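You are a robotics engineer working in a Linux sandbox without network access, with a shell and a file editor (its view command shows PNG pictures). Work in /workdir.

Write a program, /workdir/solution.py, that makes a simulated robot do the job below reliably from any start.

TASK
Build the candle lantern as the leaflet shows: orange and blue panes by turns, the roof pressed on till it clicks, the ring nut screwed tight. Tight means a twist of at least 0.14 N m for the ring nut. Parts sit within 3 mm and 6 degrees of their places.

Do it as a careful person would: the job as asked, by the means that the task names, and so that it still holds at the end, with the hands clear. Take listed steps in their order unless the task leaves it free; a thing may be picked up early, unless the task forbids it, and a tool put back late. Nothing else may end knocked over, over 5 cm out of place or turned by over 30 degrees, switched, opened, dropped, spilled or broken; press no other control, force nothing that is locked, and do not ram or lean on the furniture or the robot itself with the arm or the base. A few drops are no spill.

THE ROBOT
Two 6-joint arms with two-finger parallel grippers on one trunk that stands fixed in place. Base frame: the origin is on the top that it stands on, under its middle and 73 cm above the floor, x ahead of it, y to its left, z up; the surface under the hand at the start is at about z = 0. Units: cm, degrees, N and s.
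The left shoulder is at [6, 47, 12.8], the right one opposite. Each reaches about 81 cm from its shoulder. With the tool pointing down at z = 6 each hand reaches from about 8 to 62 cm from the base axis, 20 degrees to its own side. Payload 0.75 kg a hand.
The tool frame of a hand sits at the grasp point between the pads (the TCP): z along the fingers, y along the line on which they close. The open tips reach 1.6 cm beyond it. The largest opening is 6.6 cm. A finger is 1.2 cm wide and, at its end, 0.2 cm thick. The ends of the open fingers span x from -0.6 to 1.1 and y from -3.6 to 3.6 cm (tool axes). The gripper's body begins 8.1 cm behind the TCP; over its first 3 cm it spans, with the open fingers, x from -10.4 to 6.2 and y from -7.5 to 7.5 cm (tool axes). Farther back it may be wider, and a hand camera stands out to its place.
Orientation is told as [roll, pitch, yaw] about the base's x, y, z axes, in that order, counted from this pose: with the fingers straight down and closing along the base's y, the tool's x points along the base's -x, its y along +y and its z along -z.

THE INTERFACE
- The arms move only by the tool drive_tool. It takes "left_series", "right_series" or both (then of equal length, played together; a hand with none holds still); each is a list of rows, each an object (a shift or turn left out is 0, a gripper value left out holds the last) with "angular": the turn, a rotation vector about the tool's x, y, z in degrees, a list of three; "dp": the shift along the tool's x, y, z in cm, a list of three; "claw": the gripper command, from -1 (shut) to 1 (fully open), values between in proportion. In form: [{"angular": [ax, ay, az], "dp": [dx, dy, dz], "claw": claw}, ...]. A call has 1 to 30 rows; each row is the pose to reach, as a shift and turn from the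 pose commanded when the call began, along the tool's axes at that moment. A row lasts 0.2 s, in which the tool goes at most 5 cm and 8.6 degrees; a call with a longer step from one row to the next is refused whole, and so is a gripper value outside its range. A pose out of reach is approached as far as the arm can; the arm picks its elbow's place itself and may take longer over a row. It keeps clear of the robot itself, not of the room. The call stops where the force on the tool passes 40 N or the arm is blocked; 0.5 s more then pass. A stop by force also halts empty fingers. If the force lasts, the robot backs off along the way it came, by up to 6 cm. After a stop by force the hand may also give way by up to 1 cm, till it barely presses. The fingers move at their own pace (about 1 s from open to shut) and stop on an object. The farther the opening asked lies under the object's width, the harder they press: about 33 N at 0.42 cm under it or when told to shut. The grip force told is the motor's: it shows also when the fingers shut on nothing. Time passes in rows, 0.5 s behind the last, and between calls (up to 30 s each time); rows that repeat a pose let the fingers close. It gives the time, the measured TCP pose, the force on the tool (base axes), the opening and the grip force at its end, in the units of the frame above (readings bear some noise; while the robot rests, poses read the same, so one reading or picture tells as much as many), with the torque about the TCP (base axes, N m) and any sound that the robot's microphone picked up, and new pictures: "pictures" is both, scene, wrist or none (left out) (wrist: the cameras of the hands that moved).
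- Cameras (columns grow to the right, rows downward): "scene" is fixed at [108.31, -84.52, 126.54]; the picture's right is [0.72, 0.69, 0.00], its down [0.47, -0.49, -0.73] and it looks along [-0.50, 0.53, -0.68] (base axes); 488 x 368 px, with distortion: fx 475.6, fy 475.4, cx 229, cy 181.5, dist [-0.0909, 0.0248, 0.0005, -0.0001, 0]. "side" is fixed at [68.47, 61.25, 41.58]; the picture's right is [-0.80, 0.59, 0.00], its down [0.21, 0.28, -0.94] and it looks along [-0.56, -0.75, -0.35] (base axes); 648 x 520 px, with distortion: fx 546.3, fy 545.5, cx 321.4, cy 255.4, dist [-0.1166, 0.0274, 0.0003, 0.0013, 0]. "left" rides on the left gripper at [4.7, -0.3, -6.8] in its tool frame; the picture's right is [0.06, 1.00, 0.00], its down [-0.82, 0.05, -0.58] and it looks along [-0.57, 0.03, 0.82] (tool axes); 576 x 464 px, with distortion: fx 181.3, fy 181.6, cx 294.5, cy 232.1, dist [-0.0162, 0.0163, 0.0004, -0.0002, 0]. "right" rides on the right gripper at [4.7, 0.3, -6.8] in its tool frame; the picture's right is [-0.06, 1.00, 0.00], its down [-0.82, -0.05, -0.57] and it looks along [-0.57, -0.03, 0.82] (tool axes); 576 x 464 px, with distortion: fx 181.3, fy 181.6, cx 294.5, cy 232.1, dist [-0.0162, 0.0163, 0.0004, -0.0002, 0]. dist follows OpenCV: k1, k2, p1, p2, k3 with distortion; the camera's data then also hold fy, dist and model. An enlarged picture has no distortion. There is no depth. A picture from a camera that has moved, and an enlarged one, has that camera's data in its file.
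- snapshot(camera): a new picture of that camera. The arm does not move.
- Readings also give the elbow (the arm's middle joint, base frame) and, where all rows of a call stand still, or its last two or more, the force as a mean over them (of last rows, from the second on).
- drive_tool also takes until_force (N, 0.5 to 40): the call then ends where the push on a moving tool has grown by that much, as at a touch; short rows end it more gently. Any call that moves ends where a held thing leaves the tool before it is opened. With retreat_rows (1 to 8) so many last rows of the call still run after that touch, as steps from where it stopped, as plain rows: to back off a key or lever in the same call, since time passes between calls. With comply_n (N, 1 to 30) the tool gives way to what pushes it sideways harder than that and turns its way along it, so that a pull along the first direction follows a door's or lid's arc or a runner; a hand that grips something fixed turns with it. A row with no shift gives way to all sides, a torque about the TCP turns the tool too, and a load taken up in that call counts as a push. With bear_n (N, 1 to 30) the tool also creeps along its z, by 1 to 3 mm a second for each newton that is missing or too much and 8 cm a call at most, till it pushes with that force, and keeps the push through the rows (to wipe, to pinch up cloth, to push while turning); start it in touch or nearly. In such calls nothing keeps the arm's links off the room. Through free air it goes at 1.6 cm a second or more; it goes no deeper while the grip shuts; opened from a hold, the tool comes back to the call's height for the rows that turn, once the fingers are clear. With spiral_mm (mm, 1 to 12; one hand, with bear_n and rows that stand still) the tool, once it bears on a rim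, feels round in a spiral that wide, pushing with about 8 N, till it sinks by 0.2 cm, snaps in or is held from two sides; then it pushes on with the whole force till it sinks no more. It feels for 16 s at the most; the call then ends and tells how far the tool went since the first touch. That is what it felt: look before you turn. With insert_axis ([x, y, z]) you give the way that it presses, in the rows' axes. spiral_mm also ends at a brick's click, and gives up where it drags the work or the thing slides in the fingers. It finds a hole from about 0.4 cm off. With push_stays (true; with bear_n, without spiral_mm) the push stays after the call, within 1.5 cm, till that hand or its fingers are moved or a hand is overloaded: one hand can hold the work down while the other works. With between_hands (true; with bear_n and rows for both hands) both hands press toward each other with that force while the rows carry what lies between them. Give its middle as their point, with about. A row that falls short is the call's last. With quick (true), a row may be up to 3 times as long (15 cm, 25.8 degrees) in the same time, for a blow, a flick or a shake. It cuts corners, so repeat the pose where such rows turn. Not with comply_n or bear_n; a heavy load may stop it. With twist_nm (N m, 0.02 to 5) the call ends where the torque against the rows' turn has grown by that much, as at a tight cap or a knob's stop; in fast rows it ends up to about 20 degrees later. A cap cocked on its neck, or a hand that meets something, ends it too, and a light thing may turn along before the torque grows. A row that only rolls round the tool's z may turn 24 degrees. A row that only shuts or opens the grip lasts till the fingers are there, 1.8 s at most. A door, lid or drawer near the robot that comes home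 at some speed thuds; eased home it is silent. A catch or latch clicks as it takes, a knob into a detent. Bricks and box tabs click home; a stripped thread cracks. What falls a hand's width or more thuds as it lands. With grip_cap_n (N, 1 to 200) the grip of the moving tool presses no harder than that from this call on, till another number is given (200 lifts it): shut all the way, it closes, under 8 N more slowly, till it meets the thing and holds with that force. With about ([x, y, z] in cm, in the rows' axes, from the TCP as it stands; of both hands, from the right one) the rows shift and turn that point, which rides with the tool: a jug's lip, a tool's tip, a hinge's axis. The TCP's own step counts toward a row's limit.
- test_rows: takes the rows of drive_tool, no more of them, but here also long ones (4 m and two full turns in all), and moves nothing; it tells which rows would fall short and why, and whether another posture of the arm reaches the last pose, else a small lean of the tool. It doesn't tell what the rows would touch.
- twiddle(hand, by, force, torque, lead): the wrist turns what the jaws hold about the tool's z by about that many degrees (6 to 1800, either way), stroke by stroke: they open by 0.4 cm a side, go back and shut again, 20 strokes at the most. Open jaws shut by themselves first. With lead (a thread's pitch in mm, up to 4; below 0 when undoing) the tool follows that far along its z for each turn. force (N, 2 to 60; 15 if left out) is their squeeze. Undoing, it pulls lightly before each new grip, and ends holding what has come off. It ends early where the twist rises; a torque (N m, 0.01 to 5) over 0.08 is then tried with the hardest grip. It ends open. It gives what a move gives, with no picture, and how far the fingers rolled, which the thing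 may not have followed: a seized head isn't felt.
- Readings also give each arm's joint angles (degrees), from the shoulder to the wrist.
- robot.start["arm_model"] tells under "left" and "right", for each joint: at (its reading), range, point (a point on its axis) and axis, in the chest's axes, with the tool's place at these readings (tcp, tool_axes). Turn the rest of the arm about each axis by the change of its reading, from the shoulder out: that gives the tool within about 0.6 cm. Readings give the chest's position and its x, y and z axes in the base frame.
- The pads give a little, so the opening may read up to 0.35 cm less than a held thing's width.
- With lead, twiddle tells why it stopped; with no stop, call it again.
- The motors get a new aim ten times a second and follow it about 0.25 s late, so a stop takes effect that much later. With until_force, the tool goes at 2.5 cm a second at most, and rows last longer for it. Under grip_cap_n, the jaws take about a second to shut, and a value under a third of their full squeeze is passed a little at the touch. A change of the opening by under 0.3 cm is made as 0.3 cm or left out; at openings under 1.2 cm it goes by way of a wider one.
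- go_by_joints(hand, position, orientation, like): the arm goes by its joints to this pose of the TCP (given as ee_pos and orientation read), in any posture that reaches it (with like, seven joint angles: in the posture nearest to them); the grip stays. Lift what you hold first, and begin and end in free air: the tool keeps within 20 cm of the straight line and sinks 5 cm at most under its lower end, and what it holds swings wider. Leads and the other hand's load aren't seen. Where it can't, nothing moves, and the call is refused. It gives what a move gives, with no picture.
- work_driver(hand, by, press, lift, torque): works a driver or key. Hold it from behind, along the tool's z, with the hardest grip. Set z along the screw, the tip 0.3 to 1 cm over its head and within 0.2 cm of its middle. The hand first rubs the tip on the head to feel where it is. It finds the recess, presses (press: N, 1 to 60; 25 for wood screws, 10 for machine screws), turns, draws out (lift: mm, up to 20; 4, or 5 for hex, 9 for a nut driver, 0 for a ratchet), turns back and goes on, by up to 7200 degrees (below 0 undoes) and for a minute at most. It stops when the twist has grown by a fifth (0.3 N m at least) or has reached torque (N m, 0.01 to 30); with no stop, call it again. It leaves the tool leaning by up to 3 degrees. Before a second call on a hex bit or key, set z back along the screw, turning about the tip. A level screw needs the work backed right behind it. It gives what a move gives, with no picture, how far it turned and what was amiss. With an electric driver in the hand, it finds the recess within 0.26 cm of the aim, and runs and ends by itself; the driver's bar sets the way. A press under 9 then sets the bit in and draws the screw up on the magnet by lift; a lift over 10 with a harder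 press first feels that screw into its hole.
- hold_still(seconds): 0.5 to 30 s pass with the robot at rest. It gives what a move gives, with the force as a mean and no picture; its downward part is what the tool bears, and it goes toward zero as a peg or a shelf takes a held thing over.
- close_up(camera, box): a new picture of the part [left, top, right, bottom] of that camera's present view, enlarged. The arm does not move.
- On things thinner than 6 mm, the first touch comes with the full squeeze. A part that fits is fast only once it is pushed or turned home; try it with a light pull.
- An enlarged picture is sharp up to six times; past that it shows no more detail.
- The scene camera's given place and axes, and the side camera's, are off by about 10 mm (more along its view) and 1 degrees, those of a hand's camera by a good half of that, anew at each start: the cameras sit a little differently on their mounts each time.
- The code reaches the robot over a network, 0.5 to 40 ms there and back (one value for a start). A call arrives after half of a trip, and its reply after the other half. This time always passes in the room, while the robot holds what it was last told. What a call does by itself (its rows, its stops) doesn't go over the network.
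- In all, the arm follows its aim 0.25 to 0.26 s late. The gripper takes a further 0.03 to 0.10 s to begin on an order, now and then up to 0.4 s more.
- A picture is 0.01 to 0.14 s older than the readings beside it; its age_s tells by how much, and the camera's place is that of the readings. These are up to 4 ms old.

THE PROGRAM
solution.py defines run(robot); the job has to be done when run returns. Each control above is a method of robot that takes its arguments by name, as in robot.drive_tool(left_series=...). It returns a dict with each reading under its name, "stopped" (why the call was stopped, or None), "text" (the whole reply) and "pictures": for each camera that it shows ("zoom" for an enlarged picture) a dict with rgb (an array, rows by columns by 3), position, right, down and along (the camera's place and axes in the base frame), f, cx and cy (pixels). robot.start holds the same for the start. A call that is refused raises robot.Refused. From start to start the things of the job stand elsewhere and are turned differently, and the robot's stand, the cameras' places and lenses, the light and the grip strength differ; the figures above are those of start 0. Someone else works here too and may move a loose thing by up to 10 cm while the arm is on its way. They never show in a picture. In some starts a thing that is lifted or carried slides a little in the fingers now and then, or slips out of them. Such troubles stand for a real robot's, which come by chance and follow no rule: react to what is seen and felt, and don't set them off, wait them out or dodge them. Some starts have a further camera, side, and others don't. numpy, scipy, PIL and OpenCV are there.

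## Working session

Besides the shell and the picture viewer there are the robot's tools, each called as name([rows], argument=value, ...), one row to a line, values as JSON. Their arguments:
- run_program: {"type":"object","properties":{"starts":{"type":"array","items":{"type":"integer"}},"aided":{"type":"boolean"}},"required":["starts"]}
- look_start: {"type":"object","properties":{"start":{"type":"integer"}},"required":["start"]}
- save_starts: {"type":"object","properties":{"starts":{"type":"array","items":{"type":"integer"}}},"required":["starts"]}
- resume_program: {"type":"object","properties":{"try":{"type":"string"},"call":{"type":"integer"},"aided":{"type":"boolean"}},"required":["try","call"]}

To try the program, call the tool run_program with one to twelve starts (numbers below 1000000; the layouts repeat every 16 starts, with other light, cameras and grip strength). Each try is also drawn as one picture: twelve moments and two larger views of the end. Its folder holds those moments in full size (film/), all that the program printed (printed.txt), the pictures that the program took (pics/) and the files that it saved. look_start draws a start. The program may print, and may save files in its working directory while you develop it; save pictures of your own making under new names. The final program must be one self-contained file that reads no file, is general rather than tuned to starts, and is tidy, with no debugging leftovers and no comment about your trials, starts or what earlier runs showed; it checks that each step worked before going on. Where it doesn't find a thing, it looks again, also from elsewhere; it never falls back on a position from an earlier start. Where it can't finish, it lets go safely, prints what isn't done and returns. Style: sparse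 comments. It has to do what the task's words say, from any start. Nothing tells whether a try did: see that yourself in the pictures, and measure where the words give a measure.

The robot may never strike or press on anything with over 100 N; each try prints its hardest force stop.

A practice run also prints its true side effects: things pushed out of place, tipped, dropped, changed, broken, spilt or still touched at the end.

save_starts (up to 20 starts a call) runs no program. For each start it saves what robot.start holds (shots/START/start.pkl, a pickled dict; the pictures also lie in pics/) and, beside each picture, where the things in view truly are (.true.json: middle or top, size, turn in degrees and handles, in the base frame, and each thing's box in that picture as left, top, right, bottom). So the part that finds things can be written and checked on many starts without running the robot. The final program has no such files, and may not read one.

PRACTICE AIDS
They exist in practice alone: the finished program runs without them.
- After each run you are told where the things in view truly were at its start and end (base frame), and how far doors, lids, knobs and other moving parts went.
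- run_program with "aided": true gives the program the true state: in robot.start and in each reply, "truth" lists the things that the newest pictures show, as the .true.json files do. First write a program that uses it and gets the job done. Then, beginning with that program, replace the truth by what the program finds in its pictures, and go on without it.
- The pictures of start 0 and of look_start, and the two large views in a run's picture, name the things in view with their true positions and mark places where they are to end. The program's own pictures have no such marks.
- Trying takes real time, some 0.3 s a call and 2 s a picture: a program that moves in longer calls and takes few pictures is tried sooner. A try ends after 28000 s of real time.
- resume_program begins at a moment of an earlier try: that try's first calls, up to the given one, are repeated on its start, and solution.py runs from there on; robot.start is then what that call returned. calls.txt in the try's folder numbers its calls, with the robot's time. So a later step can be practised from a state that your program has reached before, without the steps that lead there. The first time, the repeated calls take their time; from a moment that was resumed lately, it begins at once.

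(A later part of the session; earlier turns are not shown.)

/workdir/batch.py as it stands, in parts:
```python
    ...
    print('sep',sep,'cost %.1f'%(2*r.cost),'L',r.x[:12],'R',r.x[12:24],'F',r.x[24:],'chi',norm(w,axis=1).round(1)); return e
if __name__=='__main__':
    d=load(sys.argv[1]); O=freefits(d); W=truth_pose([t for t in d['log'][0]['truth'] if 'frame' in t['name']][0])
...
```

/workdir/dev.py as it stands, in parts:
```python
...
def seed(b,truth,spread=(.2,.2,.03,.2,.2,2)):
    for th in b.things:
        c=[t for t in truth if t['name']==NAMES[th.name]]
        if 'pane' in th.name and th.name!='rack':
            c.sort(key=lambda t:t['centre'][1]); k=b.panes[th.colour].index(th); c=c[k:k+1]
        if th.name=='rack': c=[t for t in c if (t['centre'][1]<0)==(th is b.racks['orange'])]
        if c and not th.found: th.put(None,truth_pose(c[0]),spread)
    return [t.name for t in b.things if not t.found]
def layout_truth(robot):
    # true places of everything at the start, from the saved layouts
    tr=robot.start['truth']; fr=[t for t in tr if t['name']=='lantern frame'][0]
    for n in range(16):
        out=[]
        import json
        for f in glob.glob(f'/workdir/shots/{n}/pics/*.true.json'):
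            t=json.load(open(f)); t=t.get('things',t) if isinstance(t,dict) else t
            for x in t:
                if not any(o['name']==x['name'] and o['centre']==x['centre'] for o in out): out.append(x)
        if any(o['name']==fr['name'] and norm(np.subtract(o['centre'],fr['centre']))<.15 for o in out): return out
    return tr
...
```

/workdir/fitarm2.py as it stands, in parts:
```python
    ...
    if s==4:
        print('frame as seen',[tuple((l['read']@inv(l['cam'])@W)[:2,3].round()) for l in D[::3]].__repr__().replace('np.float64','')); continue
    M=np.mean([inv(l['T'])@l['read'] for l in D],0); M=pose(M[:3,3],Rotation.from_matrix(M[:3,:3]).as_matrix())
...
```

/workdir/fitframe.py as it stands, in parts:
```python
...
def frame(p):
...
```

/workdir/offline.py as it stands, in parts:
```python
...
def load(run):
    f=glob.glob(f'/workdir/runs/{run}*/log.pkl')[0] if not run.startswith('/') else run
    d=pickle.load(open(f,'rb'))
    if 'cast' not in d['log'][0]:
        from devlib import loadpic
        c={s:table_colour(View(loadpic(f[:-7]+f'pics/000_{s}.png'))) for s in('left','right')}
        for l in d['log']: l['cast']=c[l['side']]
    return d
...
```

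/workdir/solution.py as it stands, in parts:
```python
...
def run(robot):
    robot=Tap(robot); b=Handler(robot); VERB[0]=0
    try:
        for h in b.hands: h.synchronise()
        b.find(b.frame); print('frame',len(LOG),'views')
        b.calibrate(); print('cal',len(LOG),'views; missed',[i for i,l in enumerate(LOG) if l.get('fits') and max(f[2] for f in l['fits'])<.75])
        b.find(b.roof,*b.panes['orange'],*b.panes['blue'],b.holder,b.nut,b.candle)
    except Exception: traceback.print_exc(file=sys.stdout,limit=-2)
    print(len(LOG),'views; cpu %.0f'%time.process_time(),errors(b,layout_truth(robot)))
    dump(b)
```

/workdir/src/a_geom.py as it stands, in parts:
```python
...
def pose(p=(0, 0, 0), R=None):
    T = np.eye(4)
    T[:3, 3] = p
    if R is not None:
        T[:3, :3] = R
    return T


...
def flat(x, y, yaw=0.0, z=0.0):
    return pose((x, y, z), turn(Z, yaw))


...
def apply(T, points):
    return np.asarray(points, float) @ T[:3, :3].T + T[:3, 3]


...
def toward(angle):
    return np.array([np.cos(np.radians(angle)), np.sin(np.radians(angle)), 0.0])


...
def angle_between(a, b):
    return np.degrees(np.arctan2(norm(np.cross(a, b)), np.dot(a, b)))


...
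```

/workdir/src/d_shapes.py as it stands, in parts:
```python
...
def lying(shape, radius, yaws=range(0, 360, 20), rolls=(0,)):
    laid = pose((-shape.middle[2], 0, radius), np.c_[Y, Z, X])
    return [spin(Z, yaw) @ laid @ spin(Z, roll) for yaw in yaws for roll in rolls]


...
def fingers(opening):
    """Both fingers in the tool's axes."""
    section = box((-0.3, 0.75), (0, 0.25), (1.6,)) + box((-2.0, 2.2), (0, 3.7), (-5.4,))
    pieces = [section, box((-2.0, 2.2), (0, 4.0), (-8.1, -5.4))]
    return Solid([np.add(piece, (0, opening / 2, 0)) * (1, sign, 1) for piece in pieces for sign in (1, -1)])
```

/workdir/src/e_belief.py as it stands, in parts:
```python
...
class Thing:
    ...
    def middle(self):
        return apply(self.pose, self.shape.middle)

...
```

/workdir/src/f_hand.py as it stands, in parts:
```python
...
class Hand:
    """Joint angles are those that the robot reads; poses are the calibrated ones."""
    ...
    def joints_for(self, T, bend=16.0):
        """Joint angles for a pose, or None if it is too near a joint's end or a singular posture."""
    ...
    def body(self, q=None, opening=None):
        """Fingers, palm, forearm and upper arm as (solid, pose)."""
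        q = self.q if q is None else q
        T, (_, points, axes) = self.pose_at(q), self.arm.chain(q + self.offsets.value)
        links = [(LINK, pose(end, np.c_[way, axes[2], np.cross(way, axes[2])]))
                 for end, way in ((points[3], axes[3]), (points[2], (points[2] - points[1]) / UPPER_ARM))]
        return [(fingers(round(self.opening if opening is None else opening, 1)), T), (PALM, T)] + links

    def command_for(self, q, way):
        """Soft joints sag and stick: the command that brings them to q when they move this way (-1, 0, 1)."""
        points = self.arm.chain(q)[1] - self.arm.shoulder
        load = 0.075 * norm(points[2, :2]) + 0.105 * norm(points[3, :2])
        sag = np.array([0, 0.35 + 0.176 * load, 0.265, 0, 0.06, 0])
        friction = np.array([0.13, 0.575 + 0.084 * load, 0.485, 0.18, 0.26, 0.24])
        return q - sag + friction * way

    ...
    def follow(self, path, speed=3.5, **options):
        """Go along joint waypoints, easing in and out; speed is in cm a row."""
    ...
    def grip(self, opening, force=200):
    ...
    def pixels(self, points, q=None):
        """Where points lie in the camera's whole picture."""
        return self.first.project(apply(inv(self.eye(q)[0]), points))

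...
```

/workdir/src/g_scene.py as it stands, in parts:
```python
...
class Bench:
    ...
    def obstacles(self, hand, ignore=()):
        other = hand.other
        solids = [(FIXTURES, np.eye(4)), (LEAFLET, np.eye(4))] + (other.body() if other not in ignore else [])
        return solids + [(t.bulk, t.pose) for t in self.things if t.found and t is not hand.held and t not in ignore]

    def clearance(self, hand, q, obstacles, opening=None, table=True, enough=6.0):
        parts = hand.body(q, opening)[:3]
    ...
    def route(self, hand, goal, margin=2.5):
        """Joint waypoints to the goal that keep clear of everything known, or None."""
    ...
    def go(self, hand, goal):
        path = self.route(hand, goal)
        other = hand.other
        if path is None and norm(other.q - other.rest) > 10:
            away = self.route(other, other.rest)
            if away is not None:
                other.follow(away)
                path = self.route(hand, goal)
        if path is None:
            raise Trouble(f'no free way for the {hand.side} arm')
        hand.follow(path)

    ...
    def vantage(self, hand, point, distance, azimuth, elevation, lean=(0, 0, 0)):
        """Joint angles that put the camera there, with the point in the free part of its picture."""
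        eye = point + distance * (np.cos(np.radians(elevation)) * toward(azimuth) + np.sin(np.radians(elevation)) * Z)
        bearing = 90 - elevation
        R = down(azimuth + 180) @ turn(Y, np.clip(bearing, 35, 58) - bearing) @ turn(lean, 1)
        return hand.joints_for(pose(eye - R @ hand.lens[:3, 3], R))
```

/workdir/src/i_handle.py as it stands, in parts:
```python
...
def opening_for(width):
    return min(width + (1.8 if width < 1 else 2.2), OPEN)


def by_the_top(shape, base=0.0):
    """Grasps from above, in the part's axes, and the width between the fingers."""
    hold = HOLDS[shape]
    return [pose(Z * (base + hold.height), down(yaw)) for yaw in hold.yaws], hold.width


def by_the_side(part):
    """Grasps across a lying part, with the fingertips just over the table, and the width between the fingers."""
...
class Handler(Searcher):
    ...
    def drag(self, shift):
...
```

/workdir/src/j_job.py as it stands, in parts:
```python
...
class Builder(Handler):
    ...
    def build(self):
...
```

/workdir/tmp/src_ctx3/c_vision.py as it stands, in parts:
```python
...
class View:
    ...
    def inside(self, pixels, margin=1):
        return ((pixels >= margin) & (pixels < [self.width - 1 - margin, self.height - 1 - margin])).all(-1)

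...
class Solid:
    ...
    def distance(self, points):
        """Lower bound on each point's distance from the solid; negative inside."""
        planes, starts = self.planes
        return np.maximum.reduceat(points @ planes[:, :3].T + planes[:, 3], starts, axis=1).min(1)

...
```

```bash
        """Put the idle hand where it sees the part at T, clear of the working hand's path and not where it has failed."""
        watcher, points, middle = hand.other, apply(T, part.shape.skin), apply(T, part.shape.middle)
        screens = hand.body(path[-1])[:2] + hand.body(path[0])[:2]
        screens += [(t.shape, t.pose) for t in self.things if t.found and t is not part]
        obstacles = self.obstacles(watcher, (hand,)) + hand.body(path[0]) + hand.body(path[-1])
        corners = apply(self.frame.pose, self.frame.bulk.points)
        own = middle - hand.eye(path[0])[0][:3, 3]

        def worth(q):
            way = watcher.eye(q)[0][:3, 3] - middle
            across = 0.4 * norm(np.cross(way, own)) / norm(way) / norm(own)
            if part.shape in (PANE, NUT):
                across = min(abs(way @ T[:3, 1]) / norm(way), 0.7)
            return (across + self.in_sight(watcher, q, points, screens) + 0.5 * self.in_sight(watcher, q, corners, [])
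                    - 0.004 * norm(way) - 0.01 * np.sqrt(norm(q - watcher.q))
                    - sum(np.exp(-norm(q - old) / 25) for old in self.spent))

        options = [self.vantage(watcher, middle, distance, watcher.sign * azimuth, elevation)
                   for distance, azimuth, elevation in product((22, 29), range(-10, 150, 9), (16, 28, 42))]
        options = [q for q in options + [watcher.q] if q is not None and watcher.first.inside(watcher.pixels(points, q), 10).all()]
        for q in sorted(options, key=worth, reverse=True):
            path = self.clearance(watcher, q, obstacles) > 3 and self.route(watcher, q)
            if path:
                stays = q is watcher.q
                if watcher.opening < OPEN - 0.3:
                    watcher.grip(OPEN)
                if not stays:
                    watcher.follow(path)
                return
        raise Trouble('no place from which to watch')

    def measure(self, hand, *doubts):
        """See the held part and the frame from both hands; tells whether the watching hand saw both."""
        part = hand.held
        view = self.look_at(hand.other, part, self.frame)
        if not (self.observe(self.frame, view, NUDGED, ROUGH) and self.observe(part, view, *doubts)):
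            return False
        view = self.look_at(hand, part, self.frame)
        self.observe(self.frame, view)
        self.observe(part, view)
        return True

    def off(self, part):
        """How far a part is from its seat, in the seat's axes."""
        return unscrew(inv(self.frame.pose @ part.seat) @ part.pose)

    def aim(self, hand, height, settle=False):
        """Hold the part that far over its seat."""
        held = hand.held.place.value
        T = pose(Z * height) @ self.frame.pose @ hand.held.seat @ inv(held)
        if norm(T[:3, 3] - hand.pose[:3, 3]) > 0.4 or norm(rotvec(T @ inv(hand.pose))) > 2:
            hand.slide(T, 1.0)
        if settle:
            hand.settle(T, held[:3, 3])

    def enter(self, part, seats, entry, lowest, roll=0, also=()):
        """Fetch a part and start it into its seat, which begins `entry` higher up. Gives the hand that holds it."""
        rise = max(CLEAR_OF_FRAME - seats[0][2, 3], entry + 1.2)
        hand = self.fetch(part, [apply(seat, Z * (rise + HOLDS[part.shape].height)) for seat in (seats[0], *also)])
        part.seat, path = self.best_seat(hand, seats, rise, lowest, roll)
        self.go(hand, path[0])
        for _ in range(3):
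            self.post_watcher(hand, part, pose(Z * (entry + 0.6)) @ self.frame.pose @ part.seat, path)
            if self.measure(hand, IN_HAND, SLIPPED):
                break
            self.spent.append(hand.other.q)
        else:
            raise Trouble(f'the {part.name} is not to be seen over the frame')
        if angle_between(part.place.value[:3, 2], -Z) > (30 if part.shape is PANE else 10):
            self.set_down(hand)
            raise Missing(part)
        if rise > entry + 2:
            self.aim(hand, rise)
            self.aim(hand, entry + 0.9)
            self.measure(hand, STEADY, SLIPPED)
        self.aim(hand, entry + 0.45, settle=True)
        hand.dip(1.1)
        self.measure(hand, STEADY, SLIPPED)
        off = self.off(part)
        if off[2] > entry - 0.22 or norm(off[:2]) > 0.4:
            self.spent.append(hand.other.q)
            raise Trouble(f'the {part.name} does not go in')
        return hand
E
cat > src/j_job.py <<'E'


# ---------------------------------------------------------------- the job

NUT_SEAT = ROOF_SEAT + CHIMNEY_TOP
TIGHT = 0.34
WINDOW = [(x, 0, z) for x in np.linspace(-2.2, 2.2, 9) for z in np.linspace(1.5, 8.5, 9)]
OVER_PANE = [(x, 0, PANE_HEIGHT + z) for x in np.linspace(-2.4, 2.4, 15) for z in (0.4, 0.55)]
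HOLDER_AXIS = [Z * z for z in np.linspace(0.5, 4.8, 30)]
CANDLE_AXIS = [Z * z for z in np.linspace(2.4, 5.2, 30)]


class Builder(Handler):
    def survey(self):
        self.find(self.frame)
        self.calibrate()

    def take_stock(self):
        self.find(self.roof, *self.panes['orange'], *self.panes['blue'], self.holder, self.nut, self.candle)
        self.first_side = round((heading(self.right.arm.shoulder - self.frame.middle) - heading(self.frame.pose[:3, 0])) / 60)

    def leave(self, hand):
        """From here on the held part counts as sitting in the frame."""
        part, hand.held = hand.held, None
        part.put(self.frame, part.seat, SEATED)

    def views_of(self, part):
        """Pictures of a fitted part from one place after another, with the frame made out in each."""
        hand = min(self.hands, key=lambda h: norm(h.pose[:3, 3] - part.middle))
        for _ in range(3):
            self.post_watcher(hand, part, part.pose, [hand.q])
            view = self.look_at(hand.other, self.frame, part)
            if self.observe(self.frame, view, NUDGED, ROUGH):
                yield view
            self.spent.append(hand.other.q)

    def is_there(self, view, part, points, colour):
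        shown = self.shows(view, part, points, colour)
        return len(shown) > 5 and shown.mean() > 0.5

    def fit_upright(self, part, base, entry, axis, colour):
        """The holder on its peg, or the candle in the holder."""
        if part.parent is not self.frame:
            hand = self.enter(part, standing(range(30, 390, 60), base), entry, 0)
            hand.press(lambda: self.off(part)[2] < 0.2 and hand.force[2] > 14, 33)
            if self.off(part)[2] > 0.35:
                raise Trouble(f'the {part.name} does not go home')
            self.leave(hand)
            self.let_go(hand, CLEAR_OF_FRAME + 2 - hand.pose[2, 3])
        if not any(self.is_there(view, part, axis, colour) for view in self.views_of(part)):
            raise Missing(part)

    def fit_pane(self, pane):
        """Each colour takes every second side of the frame."""
        panes, first = self.panes[pane.colour], self.first_side + (pane.colour == 'blue')
        seats = [spin(Z, 60 * (first + 2 * k)) @ flat(SLOT_APOTHEM, 0, 90, FLOOR) for k in range(panes.index(pane), 3)]
        if pane.parent is not self.frame:
            hand = self.enter(pane, [seats[0], seats[0] @ spin(Z, 180)], FRAME_TOP - FLOOR, 2.0, also=seats[1:])
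            for height in (7.4, 5.6, 3.8, 2.0):
                self.aim(hand, height)
                if not hand.press(lambda: self.off(pane)[2] < height + 0.7, 28):
                    raise Trouble(f'the {pane.name} sticks in its slot')
            self.leave(hand)
            self.let_go(hand, 3.5)
        there = False
        for view in self.views_of(pane):
            if self.is_there(view, pane, WINDOW, pane.colour):
                there = True
                if not self.is_there(view, pane, OVER_PANE, pane.colour):
                    return
                self.push_home(view.hand.other, pane)
        raise Trouble(f'the {pane.name} stands proud') if there else Missing(pane)

    def push_home(self, hand, pane):
        """Bear on a pane's top edge with the shut fingertips."""
        tips = [pose(Z * (PANE_HEIGHT + 1.6), down(yaw)) for yaw in (90, -90)]
        grasp = self.best_grasp(hand, pane, tips, 0, rise=3.5)[1]
        if grasp is None:
            raise Trouble(f'no room to push the {pane.name} home')
        T = pane.pose @ grasp
        hand.grip(0)
        self.go(hand, hand.joints_for(pose(Z * 3.5) @ T, bend=10.0))
        hand.settle(pose(Z * 3) @ T)
        hand.press(lambda: hand.pose[2, 3] < T[2, 3] + 0.1, 25)
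        hand.rise(4)

    def seen_off(self, part, doubt):
        """How far from its seat a part on top of the frame is seen to be."""
        for view in self.views_of(part):
            if self.observe(part, view, doubt):
                return self.off(part)
        raise Missing(part)

    def nearest_hand(self):
        return self.left if self.frame.pose[1, 3] > 0 else self.right

    def fit_roof(self):
        roof, frame = self.roof, self.frame
        if roof.parent is frame and norm(self.off(roof)[:2]) < 0.4:
            hand = self.nearest_hand()
            self.clasp(hand, roof, *by_the_top(ROOF))
        else:
            hand = self.enter(roof, standing(range(0, 360, 60), ROOF_SEAT), FRAME_TOP - ROOF_SEAT, 0)
            self.leave(hand)
        hand.heard = ''
        with suppress(Stopped):
            hand.press(lambda: self.clicked(hand) and hand.force[2] > 20, 37)
        self.let_go(hand, 5)
        if self.seen_off(roof, (0.1, 0.1, 0.3, 1.5, 1.5, 1))[2] > (0.25 if self.clicked(hand) else 0.12):
            raise Trouble('the roof has not clicked home')
        frame.shape, frame.bulk = LANTERN, LANTERN_BULK
        self.things.remove(roof)

    @staticmethod
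    def clicked(hand):
        return 'snap' in hand.heard or 'click' in hand.heard

    def fit_nut(self):
        nut = self.nut
        if nut.parent is self.frame:
            hand = self.nearest_hand()
            self.clasp(hand, nut, *by_the_top(NUT))
        else:
            hand = self.enter(nut, standing(range(0, 360, 30), NUT_SEAT), ROOF_SEAT + STUD_TOP - NUT_SEAT, 0, roll=-160)
            self.leave(hand)
            self.centre(hand)
            hand.press(lambda: False, 8)
        try:
            tight = self.screw_down(hand)
        finally:
            nut.seat = flat(0, 0, heading(-(inv(self.frame.pose) @ hand.pose)[:3, 0]), NUT_SEAT)
            nut.put(self.frame, nut.seat, (0.1, 0.1, 0.4, 2, 2, 5))
        self.let_go(hand, 5)
        if self.seen_off(nut, (0.1, 0.1, 0.1, 2, 2, 8))[2] > 0.28 or not tight:
            raise Trouble('the ring nut is not down and tight')

    def centre(self, hand, height=None):
        """Stand the hand upright over the stud."""
        top = apply(self.frame.pose, Z * NUT_SEAT)
        top[2] = hand.pose[2, 3] if height is None else top[2] + height
        hand.settle(pose(top, down(heading(-hand.pose[:3, 0]))), tolerance=(0.06, 0.06, 0.2, 0.8, 0.8, 3), tries=6)

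    def screw_down(self, hand):
        """Turn the nut by strokes of the wrist. Tells whether it has come tight."""
        for stroke in range(26):
            snug = hand.wind(160) or stroke > 15
            if hand.q[5] > 120:
                hand.grip(4.6)
                hand.follow([hand.q - 180 * ROLL])
                self.centre(hand, HOLDS[NUT].height + max(0.5 - 0.05 * stroke, 0))
                self.shut(hand, self.nut, HOLDS[NUT].width)
            if snug:
                hand.press(lambda: False, hand.force[2] + 8)
                for _ in range(30):
                    hand.send([hand.aim + 1.2 * ROLL] * 2)
                    if hand.twist > TIGHT:
                        return True
        return False

    # ---- when a step goes wrong

    def back_out(self, hand):
        """Take note of a part that has slipped out, let go of what is not carried, and get into free air."""
        part = hand.held
        if part and not hand.gripping:
            if part.seat is not None and norm(self.off(part)[:2]) < 1.0:
                self.leave(hand)
            else:
                part.put(None, part.pose, ROUGH)
                hand.held, part.found = None, False
        if hand.held is None and hand.claw == -1:
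            hand.grip(min(hand.opening + 0.9, OPEN))
        if hand.other.held and hand.held is None or hand.other.held is None or hand.pose[2, 2] < -0.9:
            for _ in range(5):
                path = hand.line(hand.pose, hand.pose @ pose(-Z * 3))
                if path is None or self.clearance(hand, hand.q, self.obstacles(hand)) > 1.0:
                    break
                hand.follow(path[1:], 1.0)
        hand.synchronise()

    def recover(self, trouble):
        for hand in sorted(self.hands, key=lambda h: h.held is not None):
            self.back_out(hand)
        if self.setbacks == 4:
            for hand in self.hands:
                if hand.held:
                    self.set_down(hand)
        if self.first_side is not None:
            suspects = [t for t in self.things if t.colour and not t.found]
            suspects += [trouble.thing] if isinstance(trouble, Missing) else []
            for thing in dict.fromkeys([self.frame] + suspects):
                self.locate(thing)

    def persist(self, step, *arguments):
        trouble, self.spent = None, []
        for self.setbacks in range(8):
            try:
                if trouble:
                    self.recover(trouble)
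                return step(*arguments)
            except Lost:
                raise
            except Trouble as error:
                print(f'Trying again: {error}.')
                trouble = error
        raise trouble

    def steps(self):
        yield 'finding the frame', self.survey
        yield 'finding the parts', self.take_stock
        yield 'the candle holder', self.fit_upright, self.holder, FLOOR, PEG_TOP - FLOOR, HOLDER_AXIS, 'brass'
        yield 'the candle', self.fit_upright, self.candle, FLOOR + CUP_FLOOR, HOLDER_TOP - CUP_FLOOR, CANDLE_AXIS, 'pale'
        for colour, panes in self.panes.items():
            for k, pane in enumerate(panes):
                yield f'{colour} pane {k + 1}', self.fit_pane, pane
        yield 'the roof', self.fit_roof
        yield 'the ring nut', self.fit_nut

    def build(self):
        steps, self.first_side = list(self.steps()), None
        try:
            for hand in self.hands:
                hand.synchronise()
            while steps:
                self.persist(*steps[0][1:])
                steps.pop(0)
            print('The lantern is built.')
        except Trouble as trouble:
            print(f'Giving up: {trouble}. Not done: {", ".join(step[0] for step in steps)}.')
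        for hand in self.hands:
            with suppress(Trouble):
                self.back_out(hand)
                if hand.held:
                    self.set_down(hand)
                self.park(hand)


def run(robot):
    Builder(robot).build()
E
python3 - <<'E'
import pickle,glob,sys
sys.path.insert(0,'/workdir')
import dev
print('ok')
E
grep -n "torque\|Tz" /workdir/runs/019_start3/printed.txt | head -5; tail -12 /workdir/runs/019_start3/printed.txt | cut -c1-200
```

```text
ok
1:shut q5 -20.7 lag 0.26 [-0.06  0.04  4.07] [ 1.4 -3.5 -2.1] Tz 0.08 op 0.11 [([18.1, 23.1], -53.0, 0), 177.0] []
2:t q5 -20.2 lag 1.27 [-0.06  0.05  4.07] [ 1.1 -3.  -2.7] Tz 0.20 op 0.11  []
3:t q5 -18.7 lag 1.25 [-0.06  0.05  4.06] [ 1.5 -3.9 -1.3] Tz 0.23 op 0.11  []
4:t q5 -17.1 lag 1.14 [-0.06  0.06  4.06] [ 1.  -3.5 -2.8] Tz 0.27 op 0.11 [([18.1, 23.1], -56.0, 0), 177.0] []
5:t q5 -15.7 lag 1.27 [-0.06  0.06  4.06] [ 0.4 -3.  -1.9] Tz 0.28 op 0.11  []
t q5 13.5 lag 3.42 [-0.02  0.05  4.02] [ 0.  -0.3  6.9] Tz 0.80 op 0.61 [([18.1, 23.0], -72.0, 0), 169.0] []
t q5 15.4 lag 3.44 [-0.03  0.06  4.02] [-1.4 -2.8  8.3] Tz 0.79 op 0.65  []
t q5 17.4 lag 3.46 [-0.03  0.06  4.02] [-1.2 -1.4  7.2] Tz 0.87 op 0.72  []
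t q5 19.7 lag 3.22 [-0.01  0.02  4.01] [-0.3 -0.7  7.4] Tz 0.72 op 0.72 [([18.1, 23.0], -74.0, 0), 167.0] []
t q5 22.1 lag 2.80 [-0.01 -0.04  4.  ] [ 0.  -0.9  6.6] Tz 0.64 op 0.65  []
t q5 23.4 lag 3.51 [-0.01 -0.03  4.  ] [ 0.  -0.5  8.5] Tz 0.77 op 0.68  []
t q5 25.9 lag 3.01 [ 0.   -0.08  4.  ] [-1.7  0.1  7.4] Tz 0.80 op 0.68 [([18.1, 23.0], -82.0, 0), 159.0] []
t q5 27.3 lag 3.60 [ 0.   -0.08  4.  ] [-0.8  0.6  6.1] Tz 0.82 op 0.72  []
t q5 29.8 lag 3.07 [ 0.01 -0.08  3.98] [-0.1  0.   7.4] Tz 0.71 op 0.72  []
t q5 31.4 lag 3.51 [ 0.01 -0.08  3.98] [ 0.2 -0.5  7.5] Tz 0.85 op 0.76 [([18.1, 23.0], -85.0, 0), 156.0] []
t q5 33.8 lag 3.08 [ 0.02 -0.12  3.97] [ 0.  -0.1  7. ] Tz 0.69 op 0.72  []
t q5 35.3 lag 3.64 [ 0.01 -0.11  3.98] [-0.3 -0.3  7.7] Tz 0.89 op 0.8  []
```

```bash
cd /workdir && cat > mock.py <<'E'
# planning-only mock: ideal perception, play-operator arm. usage: mock.py mode layouts...
import sys,json,types; sys.path.insert(0,'/workdir')
import dev
from dev import *
def layout(n):
    out=[]
    for f in glob.glob(f'/workdir/shots/{n}/pics/*.true.json'):
        t=json.load(open(f)); t=t.get('things',t) if isinstance(t,dict) else t
        for x in t:
            if not any(o['name']==x['name'] and o['centre']==x['centre'] for o in out): out.append(x)
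    return out
class Fake:
    class Refused(Exception): pass
    def __init__(s,n): s.start=pickle.load(open(f'/workdir/shots/{n}/start.pkl','rb')); s.calls=0; s.rows=0
def fsend(h,commands,**kw):
    h.robot.calls+=1; h.robot.rows+=len(commands)
    for c in commands:
        lo=2*h.q-h.command_for(h.q,1)-h.q+c; hi=2*h.q-h.command_for(h.q,-1)-h.q+c
        h.q=np.clip(h.q,lo,hi); h.aim=np.asarray(c,float)
def fgrip(h,opening,force=200):
    h.claw=float(np.clip(opening/3.3-1,-1,1)); h.opening=opening or h.width; h.robot.calls+=2
def fpress(h,done,limit):
    h.force=np.array([0,0,25.]); h.heard+='snap'
    for _ in range(8):
        if done() or not (h.held and h.held.seat is not None): break
        h.q=h.joints_for(pose(-Z*.25)@h.pose,5); h.aim=h.q
    r=done(); h.force=np.zeros(3); return r
def fwind(h,roll):
    h.turned=getattr(h,'turned',0)+roll-h.q[5]; h.q=np.r_[h.q[:5],roll]; h.aim=h.q; h.torque=np.array([0,0,1.]); return h.turned>2400
Hand.send,Hand.grip,Hand.press,Hand.wind=fsend,fgrip,fpress,fwind
Hand.synchronise=lambda h: None
def flook(h,points=None): h.robot.looks=getattr(h.robot,'looks',0)+1; return types.SimpleNamespace(hand=h)
Hand.look=flook
Bench.observe=lambda *a: True
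Builder.is_there=lambda b,v,part,points,c: points is not OVER_PANE
Builder.survey=lambda b: None
_drag=Handler.drag
def ldrag(b,shift):
    r=_drag(b,shift)
    if r: b.note.append('drag(%.0f,%.0f)'%tuple(b.frame.pose[:2,3]))
    return r
Handler.drag=ldrag
_seize=Handler.seize
def lseize(b,hand,part,g,w):
    _seize(b,hand,part,g,w); t=angle_between(hand.pose[:3,2],-Z)
    if 'pane' not in part.name or t>5: b.note.append(part.name.split()[-1][:4]+':'+hand.side[0]+('~%.0f'%t if t>5 else ''))
Handler.seize=lseize
def trial(n,mode,rs):
    r=Fake(n); b=Builder(r); b.note=[]; miss=seed(b,layout(n)); rng=np.random.default_rng(rs)
    for c in b.panes:
        for p in b.panes[c]: p.slot=None
    for t in b.things:
        if not t.found: t.put(None,flat(10,-12 if t.colour=='brass' else 12)@t.rests[-1 if t is b.nut else 0],NUDGED)
    def scatter(t,rest):
        for _ in range(500):
            T=flat(*(t.middle[:2]+rng.uniform(0,10)*toward(rng.uniform(0,360))[:2]),rng.uniform(0,360))@rest
            pts=apply(T,t.bulk.skin)
            if all(s.distance(apply(inv(S),pts)).min()>1.5 for s,S in [(FIXTURES,np.eye(4)),(LEAFLET,np.eye(4))]+[(o.bulk,o.pose) for o in b.things if o is not t]) and pts[:,0].max()<40: t.put(None,T,NUDGED); return
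    if 'm' in mode:
        for t in (b.frame,b.roof,b.holder,b.candle): scatter(t,np.eye(4))
        scatter(b.nut,lying(NUT,1.35)[0])
    if 'l' in mode:
        for t in (b.holder,b.candle,b.panes['orange'][2],b.panes['blue'][2]): scatter(t,t.rests[-1])
    t=time.process_time(); b.build()
    print(n,miss or '','calls',r.calls,'looks',r.looks,'cpu %.0f'%(time.process_time()-t),' '.join(b.note),flush=True)
if __name__=='__main__':
    for n in map(int,sys.argv[2:]): trial(n%16,sys.argv[1],n)
E
(timeout 550 python3 mock.py - 0 1 2 3 4 5 6 7 > tmp/o1.txt 2>&1 &) ; timeout 550 python3 mock.py - 8 9 10 11 12 13 14 15 > tmp/o2.txt 2>&1; sleep 5; cat tmp/o1.txt tmp/o2.txt | grep -v "is built" | uniq -c | cut -c1-220 | tail -60
```

```text
      1 0  calls 295 looks 71 cpu 15 hold:r drag(20,-3) cand:l drag(19,5) roof:l nut:r~11 nut:l~47
      1 Trying again: no place from which to watch.
      3 Trying again: no free way for the left arm.
      8 Trying again: no room to change hands.
      1 Giving up: no room to change hands. Not done: the ring nut.
      1 1  calls 244 looks 79 cpu 21 hold:r cand:r drag(18,5) roof:l nut:r~19 nut:r~11
      1 Trying again: no place from which to watch.
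      1 2  calls 300 looks 72 cpu 18 hold:r cand:l drag(19,-3) drag(18,4) roof:l nut:r~11 nut:l~52
      4 Trying again: no place from which to watch.
      7 Trying again: no free way for the left arm.
      1 Giving up: no free way for the left arm. Not done: blue pane 1, blue pane 2, blue pane 3, the roof, the ring nut.
      1 3  calls 150 looks 42 cpu 17 hold:r drag(20,-3) cand:l drag(19,4)
      1 4  calls 294 looks 71 cpu 14 hold:r cand:l drag(19,-4) drag(18,5) roof:l nut:r nut:l~54
      1 Trying again: no place from which to watch.
      7 Trying again: no free way for the left arm.
      1 Giving up: no free way for the left arm. Not done: blue pane 3, the roof, the ring nut.
      1 5  calls 182 looks 51 cpu 13 hold:r cand:l drag(26,-6) drag(19,6)
      4 Trying again: no place from which to watch.
      1 6  calls 298 looks 73 cpu 18 hold:r cand:r drag(29,10) roof:l nut:r~11 nut:l~44
      1 8  calls 294 looks 71 cpu 16 hold:r cand:l drag(24,-6) drag(25,8) roof:l nut:r~32 nut:l~60
      1 Trying again: no place from which to watch.
      1 9  calls 312 looks 74 cpu 17 hold:r drag(20,-3) cand:l drag(19,-5) drag(18,5) roof:l nut:r nut:l~57
      1 Trying again: no place from which to watch.
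      1 10  calls 287 looks 70 cpu 17 hold:r cand:l drag(19,5) roof:l nut:r nut:l~53
      1 11  calls 294 looks 71 cpu 15 hold:r cand:l drag(21,-4) drag(19,5) roof:l nut:r nut:l~48
      1 Trying again: no place from which to watch.
      7 Trying again: no free way for the left arm.
      1 Giving up: no free way for the left arm. Not done: blue pane 3, the roof, the ring nut.
      1 12  calls 166 looks 49 cpu 12 hold:r cand:r drag(21,5)
      1 Trying again: no place from which to watch.
      1 13  calls 294 looks 72 cpu 20 hold:r cand:r drag(20,-4) drag(18,4) roof:l nut:r~18 nut:l~58
      8 Trying again: no place from which to watch.
      1 Giving up: no place from which to watch. Not done: the candle holder, the candle, orange pane 1, orange pane 2, orange pane 3, blue pane 1, blue pane 2, blue pane 3, the roof, the ring nut.
      1 14  calls 61 looks 9 cpu 11 hold:r hold:r
      1 15  calls 305 looks 73 cpu 20 hold:r drag(20,-3) cand:l drag(19,-5) drag(19,5) roof:l nut:r~19 nut:l~58
```

```bash
cd /workdir && cat > tmp/d1.py <<'E'
import sys; sys.path.insert(0,'/workdir')
from mock import *
_pw=Handler.post_watcher
def pw(b,hand,part,T,path):
    try: return _pw(b,hand,part,T,path)
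    except Trouble:
        w=hand.other; middle=apply(T,part.shape.middle); obstacles=b.obstacles(w,(hand,))+hand.body(path[0])+hand.body(path[-1])
        o=[b.vantage(w,middle,d,w.sign*a,e) for d,a,e in product((22,29),range(-10,150,9),(16,28,42))]; o=[q for q in o if q is not None]
        c=[b.clearance(w,q,obstacles) for q in o]
        print(part.name,'held' if hand.held else 'check','frame',b.frame.pose[:2,3],'n',len(o),'clear',np.sum(np.array(c)>3),'w',w.side,w.pose[:3,3],w.q,'now',b.clearance(w,w.q,b.obstacles(w)),'hand',hand.pose[:3,3],hand.q)
        for s,S in b.obstacles(w):
            g=b.clearance(w,w.q,[(s,S)],table=False)
            if g<3: print('   near',S[:3,3],s.radius,g)
        raise SystemExit
Handler.post_watcher=pw
for n in (14,3,5,12,1,2,6):
    try: trial(n,'-',n)
    except SystemExit: pass
E
python3 tmp/d1.py 2>&1 | cut -c1-250
```

```text
candle holder held frame [16.9 -7.6] n 87 clear 0 w left [34.12  9.58 22.44] [-53.12  23.4   58.06   0.1   99.35 -53.1 ] now 5.106597123286964 hand [16.9 -7.6 18. ] [74.54  9.9  86.52  0.   83.59 12.54]
orange pane held frame [20. -3.] n 78 clear 9 w left [10.84 10.72  9.06] [-85.57  -1.39 120.69   8.09  46.06 -26.44] now 3.132780260787513 hand [25.   -0.23 22.5 ] [ 67.89  33.5   41.1    0.   105.4  -51.11]
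blue pane held frame [19.  6.] n 82 clear 5 w right [12.95 -7.54 13.44] [80.59  7.62 98.6  -1.21 69.95 16.96] now 0.1007732691399017 hand [13.28  5.9  22.5 ] [-79.95  11.32  75.94   0.    92.74   9.05]
   near [13.28  5.9  22.5 ] 6.7197470190476665 1.7253222118266454
   near [13.28  5.9  22.5 ] 11.837651794169316 0.1007732691399017
   near [13.28  5.9  12.7 ] 5.807322963293845 1.0327481468526263
blue pane held frame [21.  5.] n 85 clear 7 w right [19.34 -9.73 13.49] [ 69.89   6.68  99.76   0.89  69.65 -12.4 ] now -0.03409377178523165 hand [15.66  2.95 22.5 ] [-77.63  18.62  65.35   0.    96.04  -8.63]
   near [15.66  2.95 22.5 ] 6.7197470190476665 1.5743193821500485
   near [15.66  2.95 22.5 ] 11.837651794169316 -0.03409377178523165
   near [15.66  2.95 12.7 ] 5.807322963293845 0.8402235018608945
blue pane held frame [18.  5.] n 84 clear 8 w right [ 9.64 -7.2  13.47] [85.8   7.66 98.48 -2.17 70.44 31.46] now -0.2632842987874522 hand [12.29  5.4  22.5 ] [-81.4   12.02  74.97   0.    93.01  12.6 ]
   near [12.29  5.4  22.5 ] 6.7197470190476665 1.2433562044089626
   near [12.29  5.4  22.5 ] 11.837651794169316 -0.2632842987874522
   near [12.29  5.4  12.7 ] 5.807322963293845 0.530020432688341
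orange pane held frame [19. -3.] n 77 clear 13 w left [31.45  8.93  9.51] [-49.5   20.34  89.4  -16.92  67.61  83.62] now 1.555706428645701 hand [24.37 -1.04 22.5 ] [ 68.21  30.16  46.84   0.   103.   -41.79]
   near [24.37 -1.04 22.5 ] 6.7197470190476665 1.555706428645701
   near [24.37 -1.04 12.7 ] 5.807322963293845 2.420418955792001
orange pane held frame [ 27.9 -11.5] n 43 clear 6 w left [21.09  3.53  9.  ] [-70.56  14.1   99.98  -0.88  49.94   2.91] now 3.9190939380979217 hand [33.24 -9.45 22.5 ] [ 54.04  21.68  60.64   0.    97.68 -56.96]
```

```bash
cd /workdir && cat > tmp/ed.py <<'E'
def sub(f,a,b,n=1):
    f='/workdir/src/'+f; s=open(f).read(); assert s.count(a)>=1,(f,a); assert n==0 or s.count(a)==1,(f,a,'many'); open(f,'w').write(s.replace(a,b))
E
python3 - <<'E'
import sys; sys.path.insert(0,'/workdir/tmp')
from ed import sub
sub('g_scene.py',"""        path = self.route(hand, goal)
        other = hand.other
        if path is None and norm(other.q - other.rest) > 10:
""","""        other = hand.other
        crowded = other.held is None and self.clearance(hand, goal, other.body(), table=False) < 3
        path = None if crowded else self.route(hand, goal)
        if path is None:
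""")
sub('i_handle.py',"""        options = [self.vantage(watcher, middle, distance, watcher.sign * azimuth, elevation)
                   for distance, azimuth, elevation in product((22, 29), range(-10, 150, 9), (16, 28, 42))]
        options = [q for q in options + [watcher.q] if q is not None and watcher.first.inside(watcher.pixels(points, q), 10).all()]
        for q in sorted(options, key=worth, reverse=True):
            path = self.clearance(watcher, q, obstacles) > 3 and self.route(watcher, q)
            if path:
                stays = q is watcher.q
                if watcher.opening < OPEN - 0.3:
                    watcher.grip(OPEN)
                if not stays:
                    watcher.follow(path)
                return
""","""        if watcher.opening < OPEN - 0.3:
            watcher.grip(OPEN)
        options = [self.vantage(watcher, middle, distance, watcher.sign * azimuth, elevation, (0, lean, 0))
                   for distance, azimuth, elevation, lean in self.random.uniform((22, -20, 14, -15), (42, 150, 48, 15), (200, 4))]
        options = [q for q in options + [watcher.q] if q is not None and watcher.first.inside(watcher.pixels(points, q), 10).all()]
        for q in sorted(options, key=worth, reverse=True):
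            way = self.clearance(watcher, q, obstacles) > 3 and self.route(watcher, q)
            if way:
                if q is not watcher.q:
                    watcher.follow(way)
                return
""")
E
cat > tmp/mk.sh <<'E'
#!/bin/bash
# mk.sh mode from to
cd /workdir; a=$2; z=$3; m=$(( (a+z)/2 ))
timeout 570 python3 mock.py $1 $(seq $a $m) > tmp/o1.txt 2>&1 &
timeout 570 python3 mock.py $1 $(seq $((m+1)) $z) > tmp/o2.txt 2>&1; wait
cat tmp/o1.txt tmp/o2.txt | grep -v "is built" | uniq -c | sed 's/Not done: \([^,]*\).*/@\1/; s/^ *//; s/Trying again/T/' | cut -c1-200
E
chmod +x tmp/mk.sh; tmp/mk.sh - 0 15
```

```text
1 0  calls 299 looks 71 cpu 20 hold:r drag(20,-3) cand:l drag(19,5) roof:l nut:r~11 nut:l~50
4 T: no room to change hands.
1 1  calls 305 looks 78 cpu 25 hold:r cand:r drag(18,5) roof:l nut:r~19 nut:r~15 nut:l~48
1 2  calls 301 looks 71 cpu 19 hold:r cand:l drag(19,-3) drag(18,4) roof:l nut:r~11 nut:l~44
1 3  calls 302 looks 71 cpu 19 hold:r drag(20,-3) cand:l drag(19,4) roof:l nut:r nut:l~47
1 4  calls 298 looks 71 cpu 20 hold:r cand:l drag(19,-4) drag(18,5) roof:l nut:r nut:l~48
1 5  calls 301 looks 71 cpu 20 hold:r cand:l drag(26,-6) drag(19,6) roof:l nut:r~11 nut:l~50
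1 6  calls 282 looks 69 cpu 15 hold:r cand:r drag(29,10) roof:l nut:r~11 nut:l~51
8 T: no room to change hands.
1 Giving up: no room to change hands. @the ring nut.
1 7  calls 238 looks 79 cpu 24 hold:r cand:l drag(19,-3) drag(19,5) roof:l nut:r~30 nut:r~19
1 8  calls 302 looks 71 cpu 20 hold:r cand:l drag(24,-6) drag(25,8) roof:l nut:r~32 nut:l~59
1 9  calls 314 looks 73 cpu 21 hold:r drag(20,-3) cand:l drag(19,-5) drag(18,5) roof:l nut:r nut:l~54
1 10  calls 288 looks 69 cpu 19 hold:r cand:l drag(19,5) roof:l nut:r nut:l~51
1 11  calls 300 looks 71 cpu 19 hold:r cand:l drag(21,-4) drag(19,5) roof:l nut:r nut:l~50
4 T: no room to change hands.
1 12  calls 305 looks 78 cpu 21 hold:r cand:r drag(21,5) roof:l nut:r~19 nut:r~19 nut:l~50
1 13  calls 296 looks 71 cpu 20 hold:r cand:r drag(20,-4) drag(18,4) roof:l nut:r~18 nut:l~53
1 T: no place from which to watch.
1 14  calls 286 looks 70 cpu 22 hold:r cand:r drag(19,5) roof:l nut:r~11 nut:l~47
1 15  calls 313 looks 73 cpu 19 hold:r drag(20,-3) cand:l drag(19,-5) drag(19,5) roof:l nut:r~19 nut:l~53
```

```bash
cd /workdir && cat > tmp/d2.py <<'E'
import sys; sys.path.insert(0,'/workdir')
from mock import *
b=Builder(Fake(0))
def gap(A,oa,B,ob):
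    return min(min(s2.distance(apply(inv(B)@A,s1.skin)).min(),s1.distance(apply(inv(A)@B,s2.skin)).min()) for s1 in (fingers(oa),PALM) for s2 in (fingers(ob),PALM))
for part in (b.nut,b.holder,b.candle,b.panes['blue'][0]):
    part.put(None,lying(part.shape,{NUT:1.35,HOLDER:1.55,CANDLE:1.1,PANE:.15}[part.shape])[0],NUDGED)
    gs,w=by_the_side(part); tops,tw=by_the_top(part.shape)
    keys=list(product((0,180),(0,15,-15,30,-30),(0,) if part.shape is PANE else (0,11,-11)))
    print(part.name,[(k[:2],round(angle_between(g[:3,2],-Z)),[round(max(gap(g,round(w,1),t,round(opening_for(tw),1)) for t in tops),1),round(min(gap(g,round(w,1),t,round(opening_for(tw),1)) for t in tops),1)]) for k,g in zip(keys,gs) if k[2]==0])
E
python3 tmp/d2.py | sed 's/np.float64//g'
```

```text
ring nut [((0, 0), 90, [(0.6), (0.6)]), ((0, 15), 75, [(-0.7), (-0.7)]), ((0, -15), 105, [(1.0), (1.0)]), ((0, 30), 60, [(-3.0), (-3.0)]), ((0, -30), 120, [(0.9), (0.9)]), ((180, 0), 90, [(0.6), (0.6)]), ((180, 15), 105, [(0.6), (0.6)]), ((180, -15), 75, [(0.1), (0.1)]), ((180, 30), 120, [(0.7), (0.7)]), ((180, -30), 60, [(-1.3), (-1.3)])]
candle holder [((0, 0), 90, [(1.9), (1.4)]), ((0, 15), 75, [(0.3), (-0.4)]), ((0, -15), 105, [(2.2), (2.2)]), ((0, 30), 60, [(-1.6), (-3.0)]), ((0, -30), 120, [(2.0), (1.7)]), ((180, 0), 90, [(1.7), (1.1)]), ((180, 15), 105, [(1.8), (1.7)]), ((180, -15), 75, [(1.4), (-0.8)]), ((180, 30), 120, [(1.8), (1.3)]), ((180, -30), 60, [(0.6), (-1.4)])]
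candle [((0, 0), 90, [(1.7), (1.3)]), ((0, 15), 75, [(0.7), (-0.8)]), ((0, -15), 105, [(1.9), (1.9)]), ((0, 30), 60, [(-1.6), (-2.7)]), ((0, -30), 120, [(1.9), (1.7)]), ((180, 0), 90, [(1.3), (1.0)]), ((180, 15), 105, [(1.6), (1.4)]), ((180, -15), 75, [(1.1), (-0.3)]), ((180, 30), 120, [(1.9), (1.2)]), ((180, -30), 60, [(0.7), (-1.3)])]
blue pane [((0, 0), 90, [(4.1), (4.1)]), ((0, 15), 75, [(1.7), (1.7)]), ((0, -15), 105, [(5.0), (5.0)]), ((0, 30), 60, [(-1.2), (-1.2)]), ((0, -30), 120, [(4.5), (4.5)]), ((180, 0), 90, [(3.8), (3.8)]), ((180, 15), 105, [(4.4), (4.4)]), ((180, -15), 75, [(2.0), (2.0)]), ((180, 30), 120, [(3.9), (3.9)]), ((180, -30), 60, [(0.3), (0.3)])]
```

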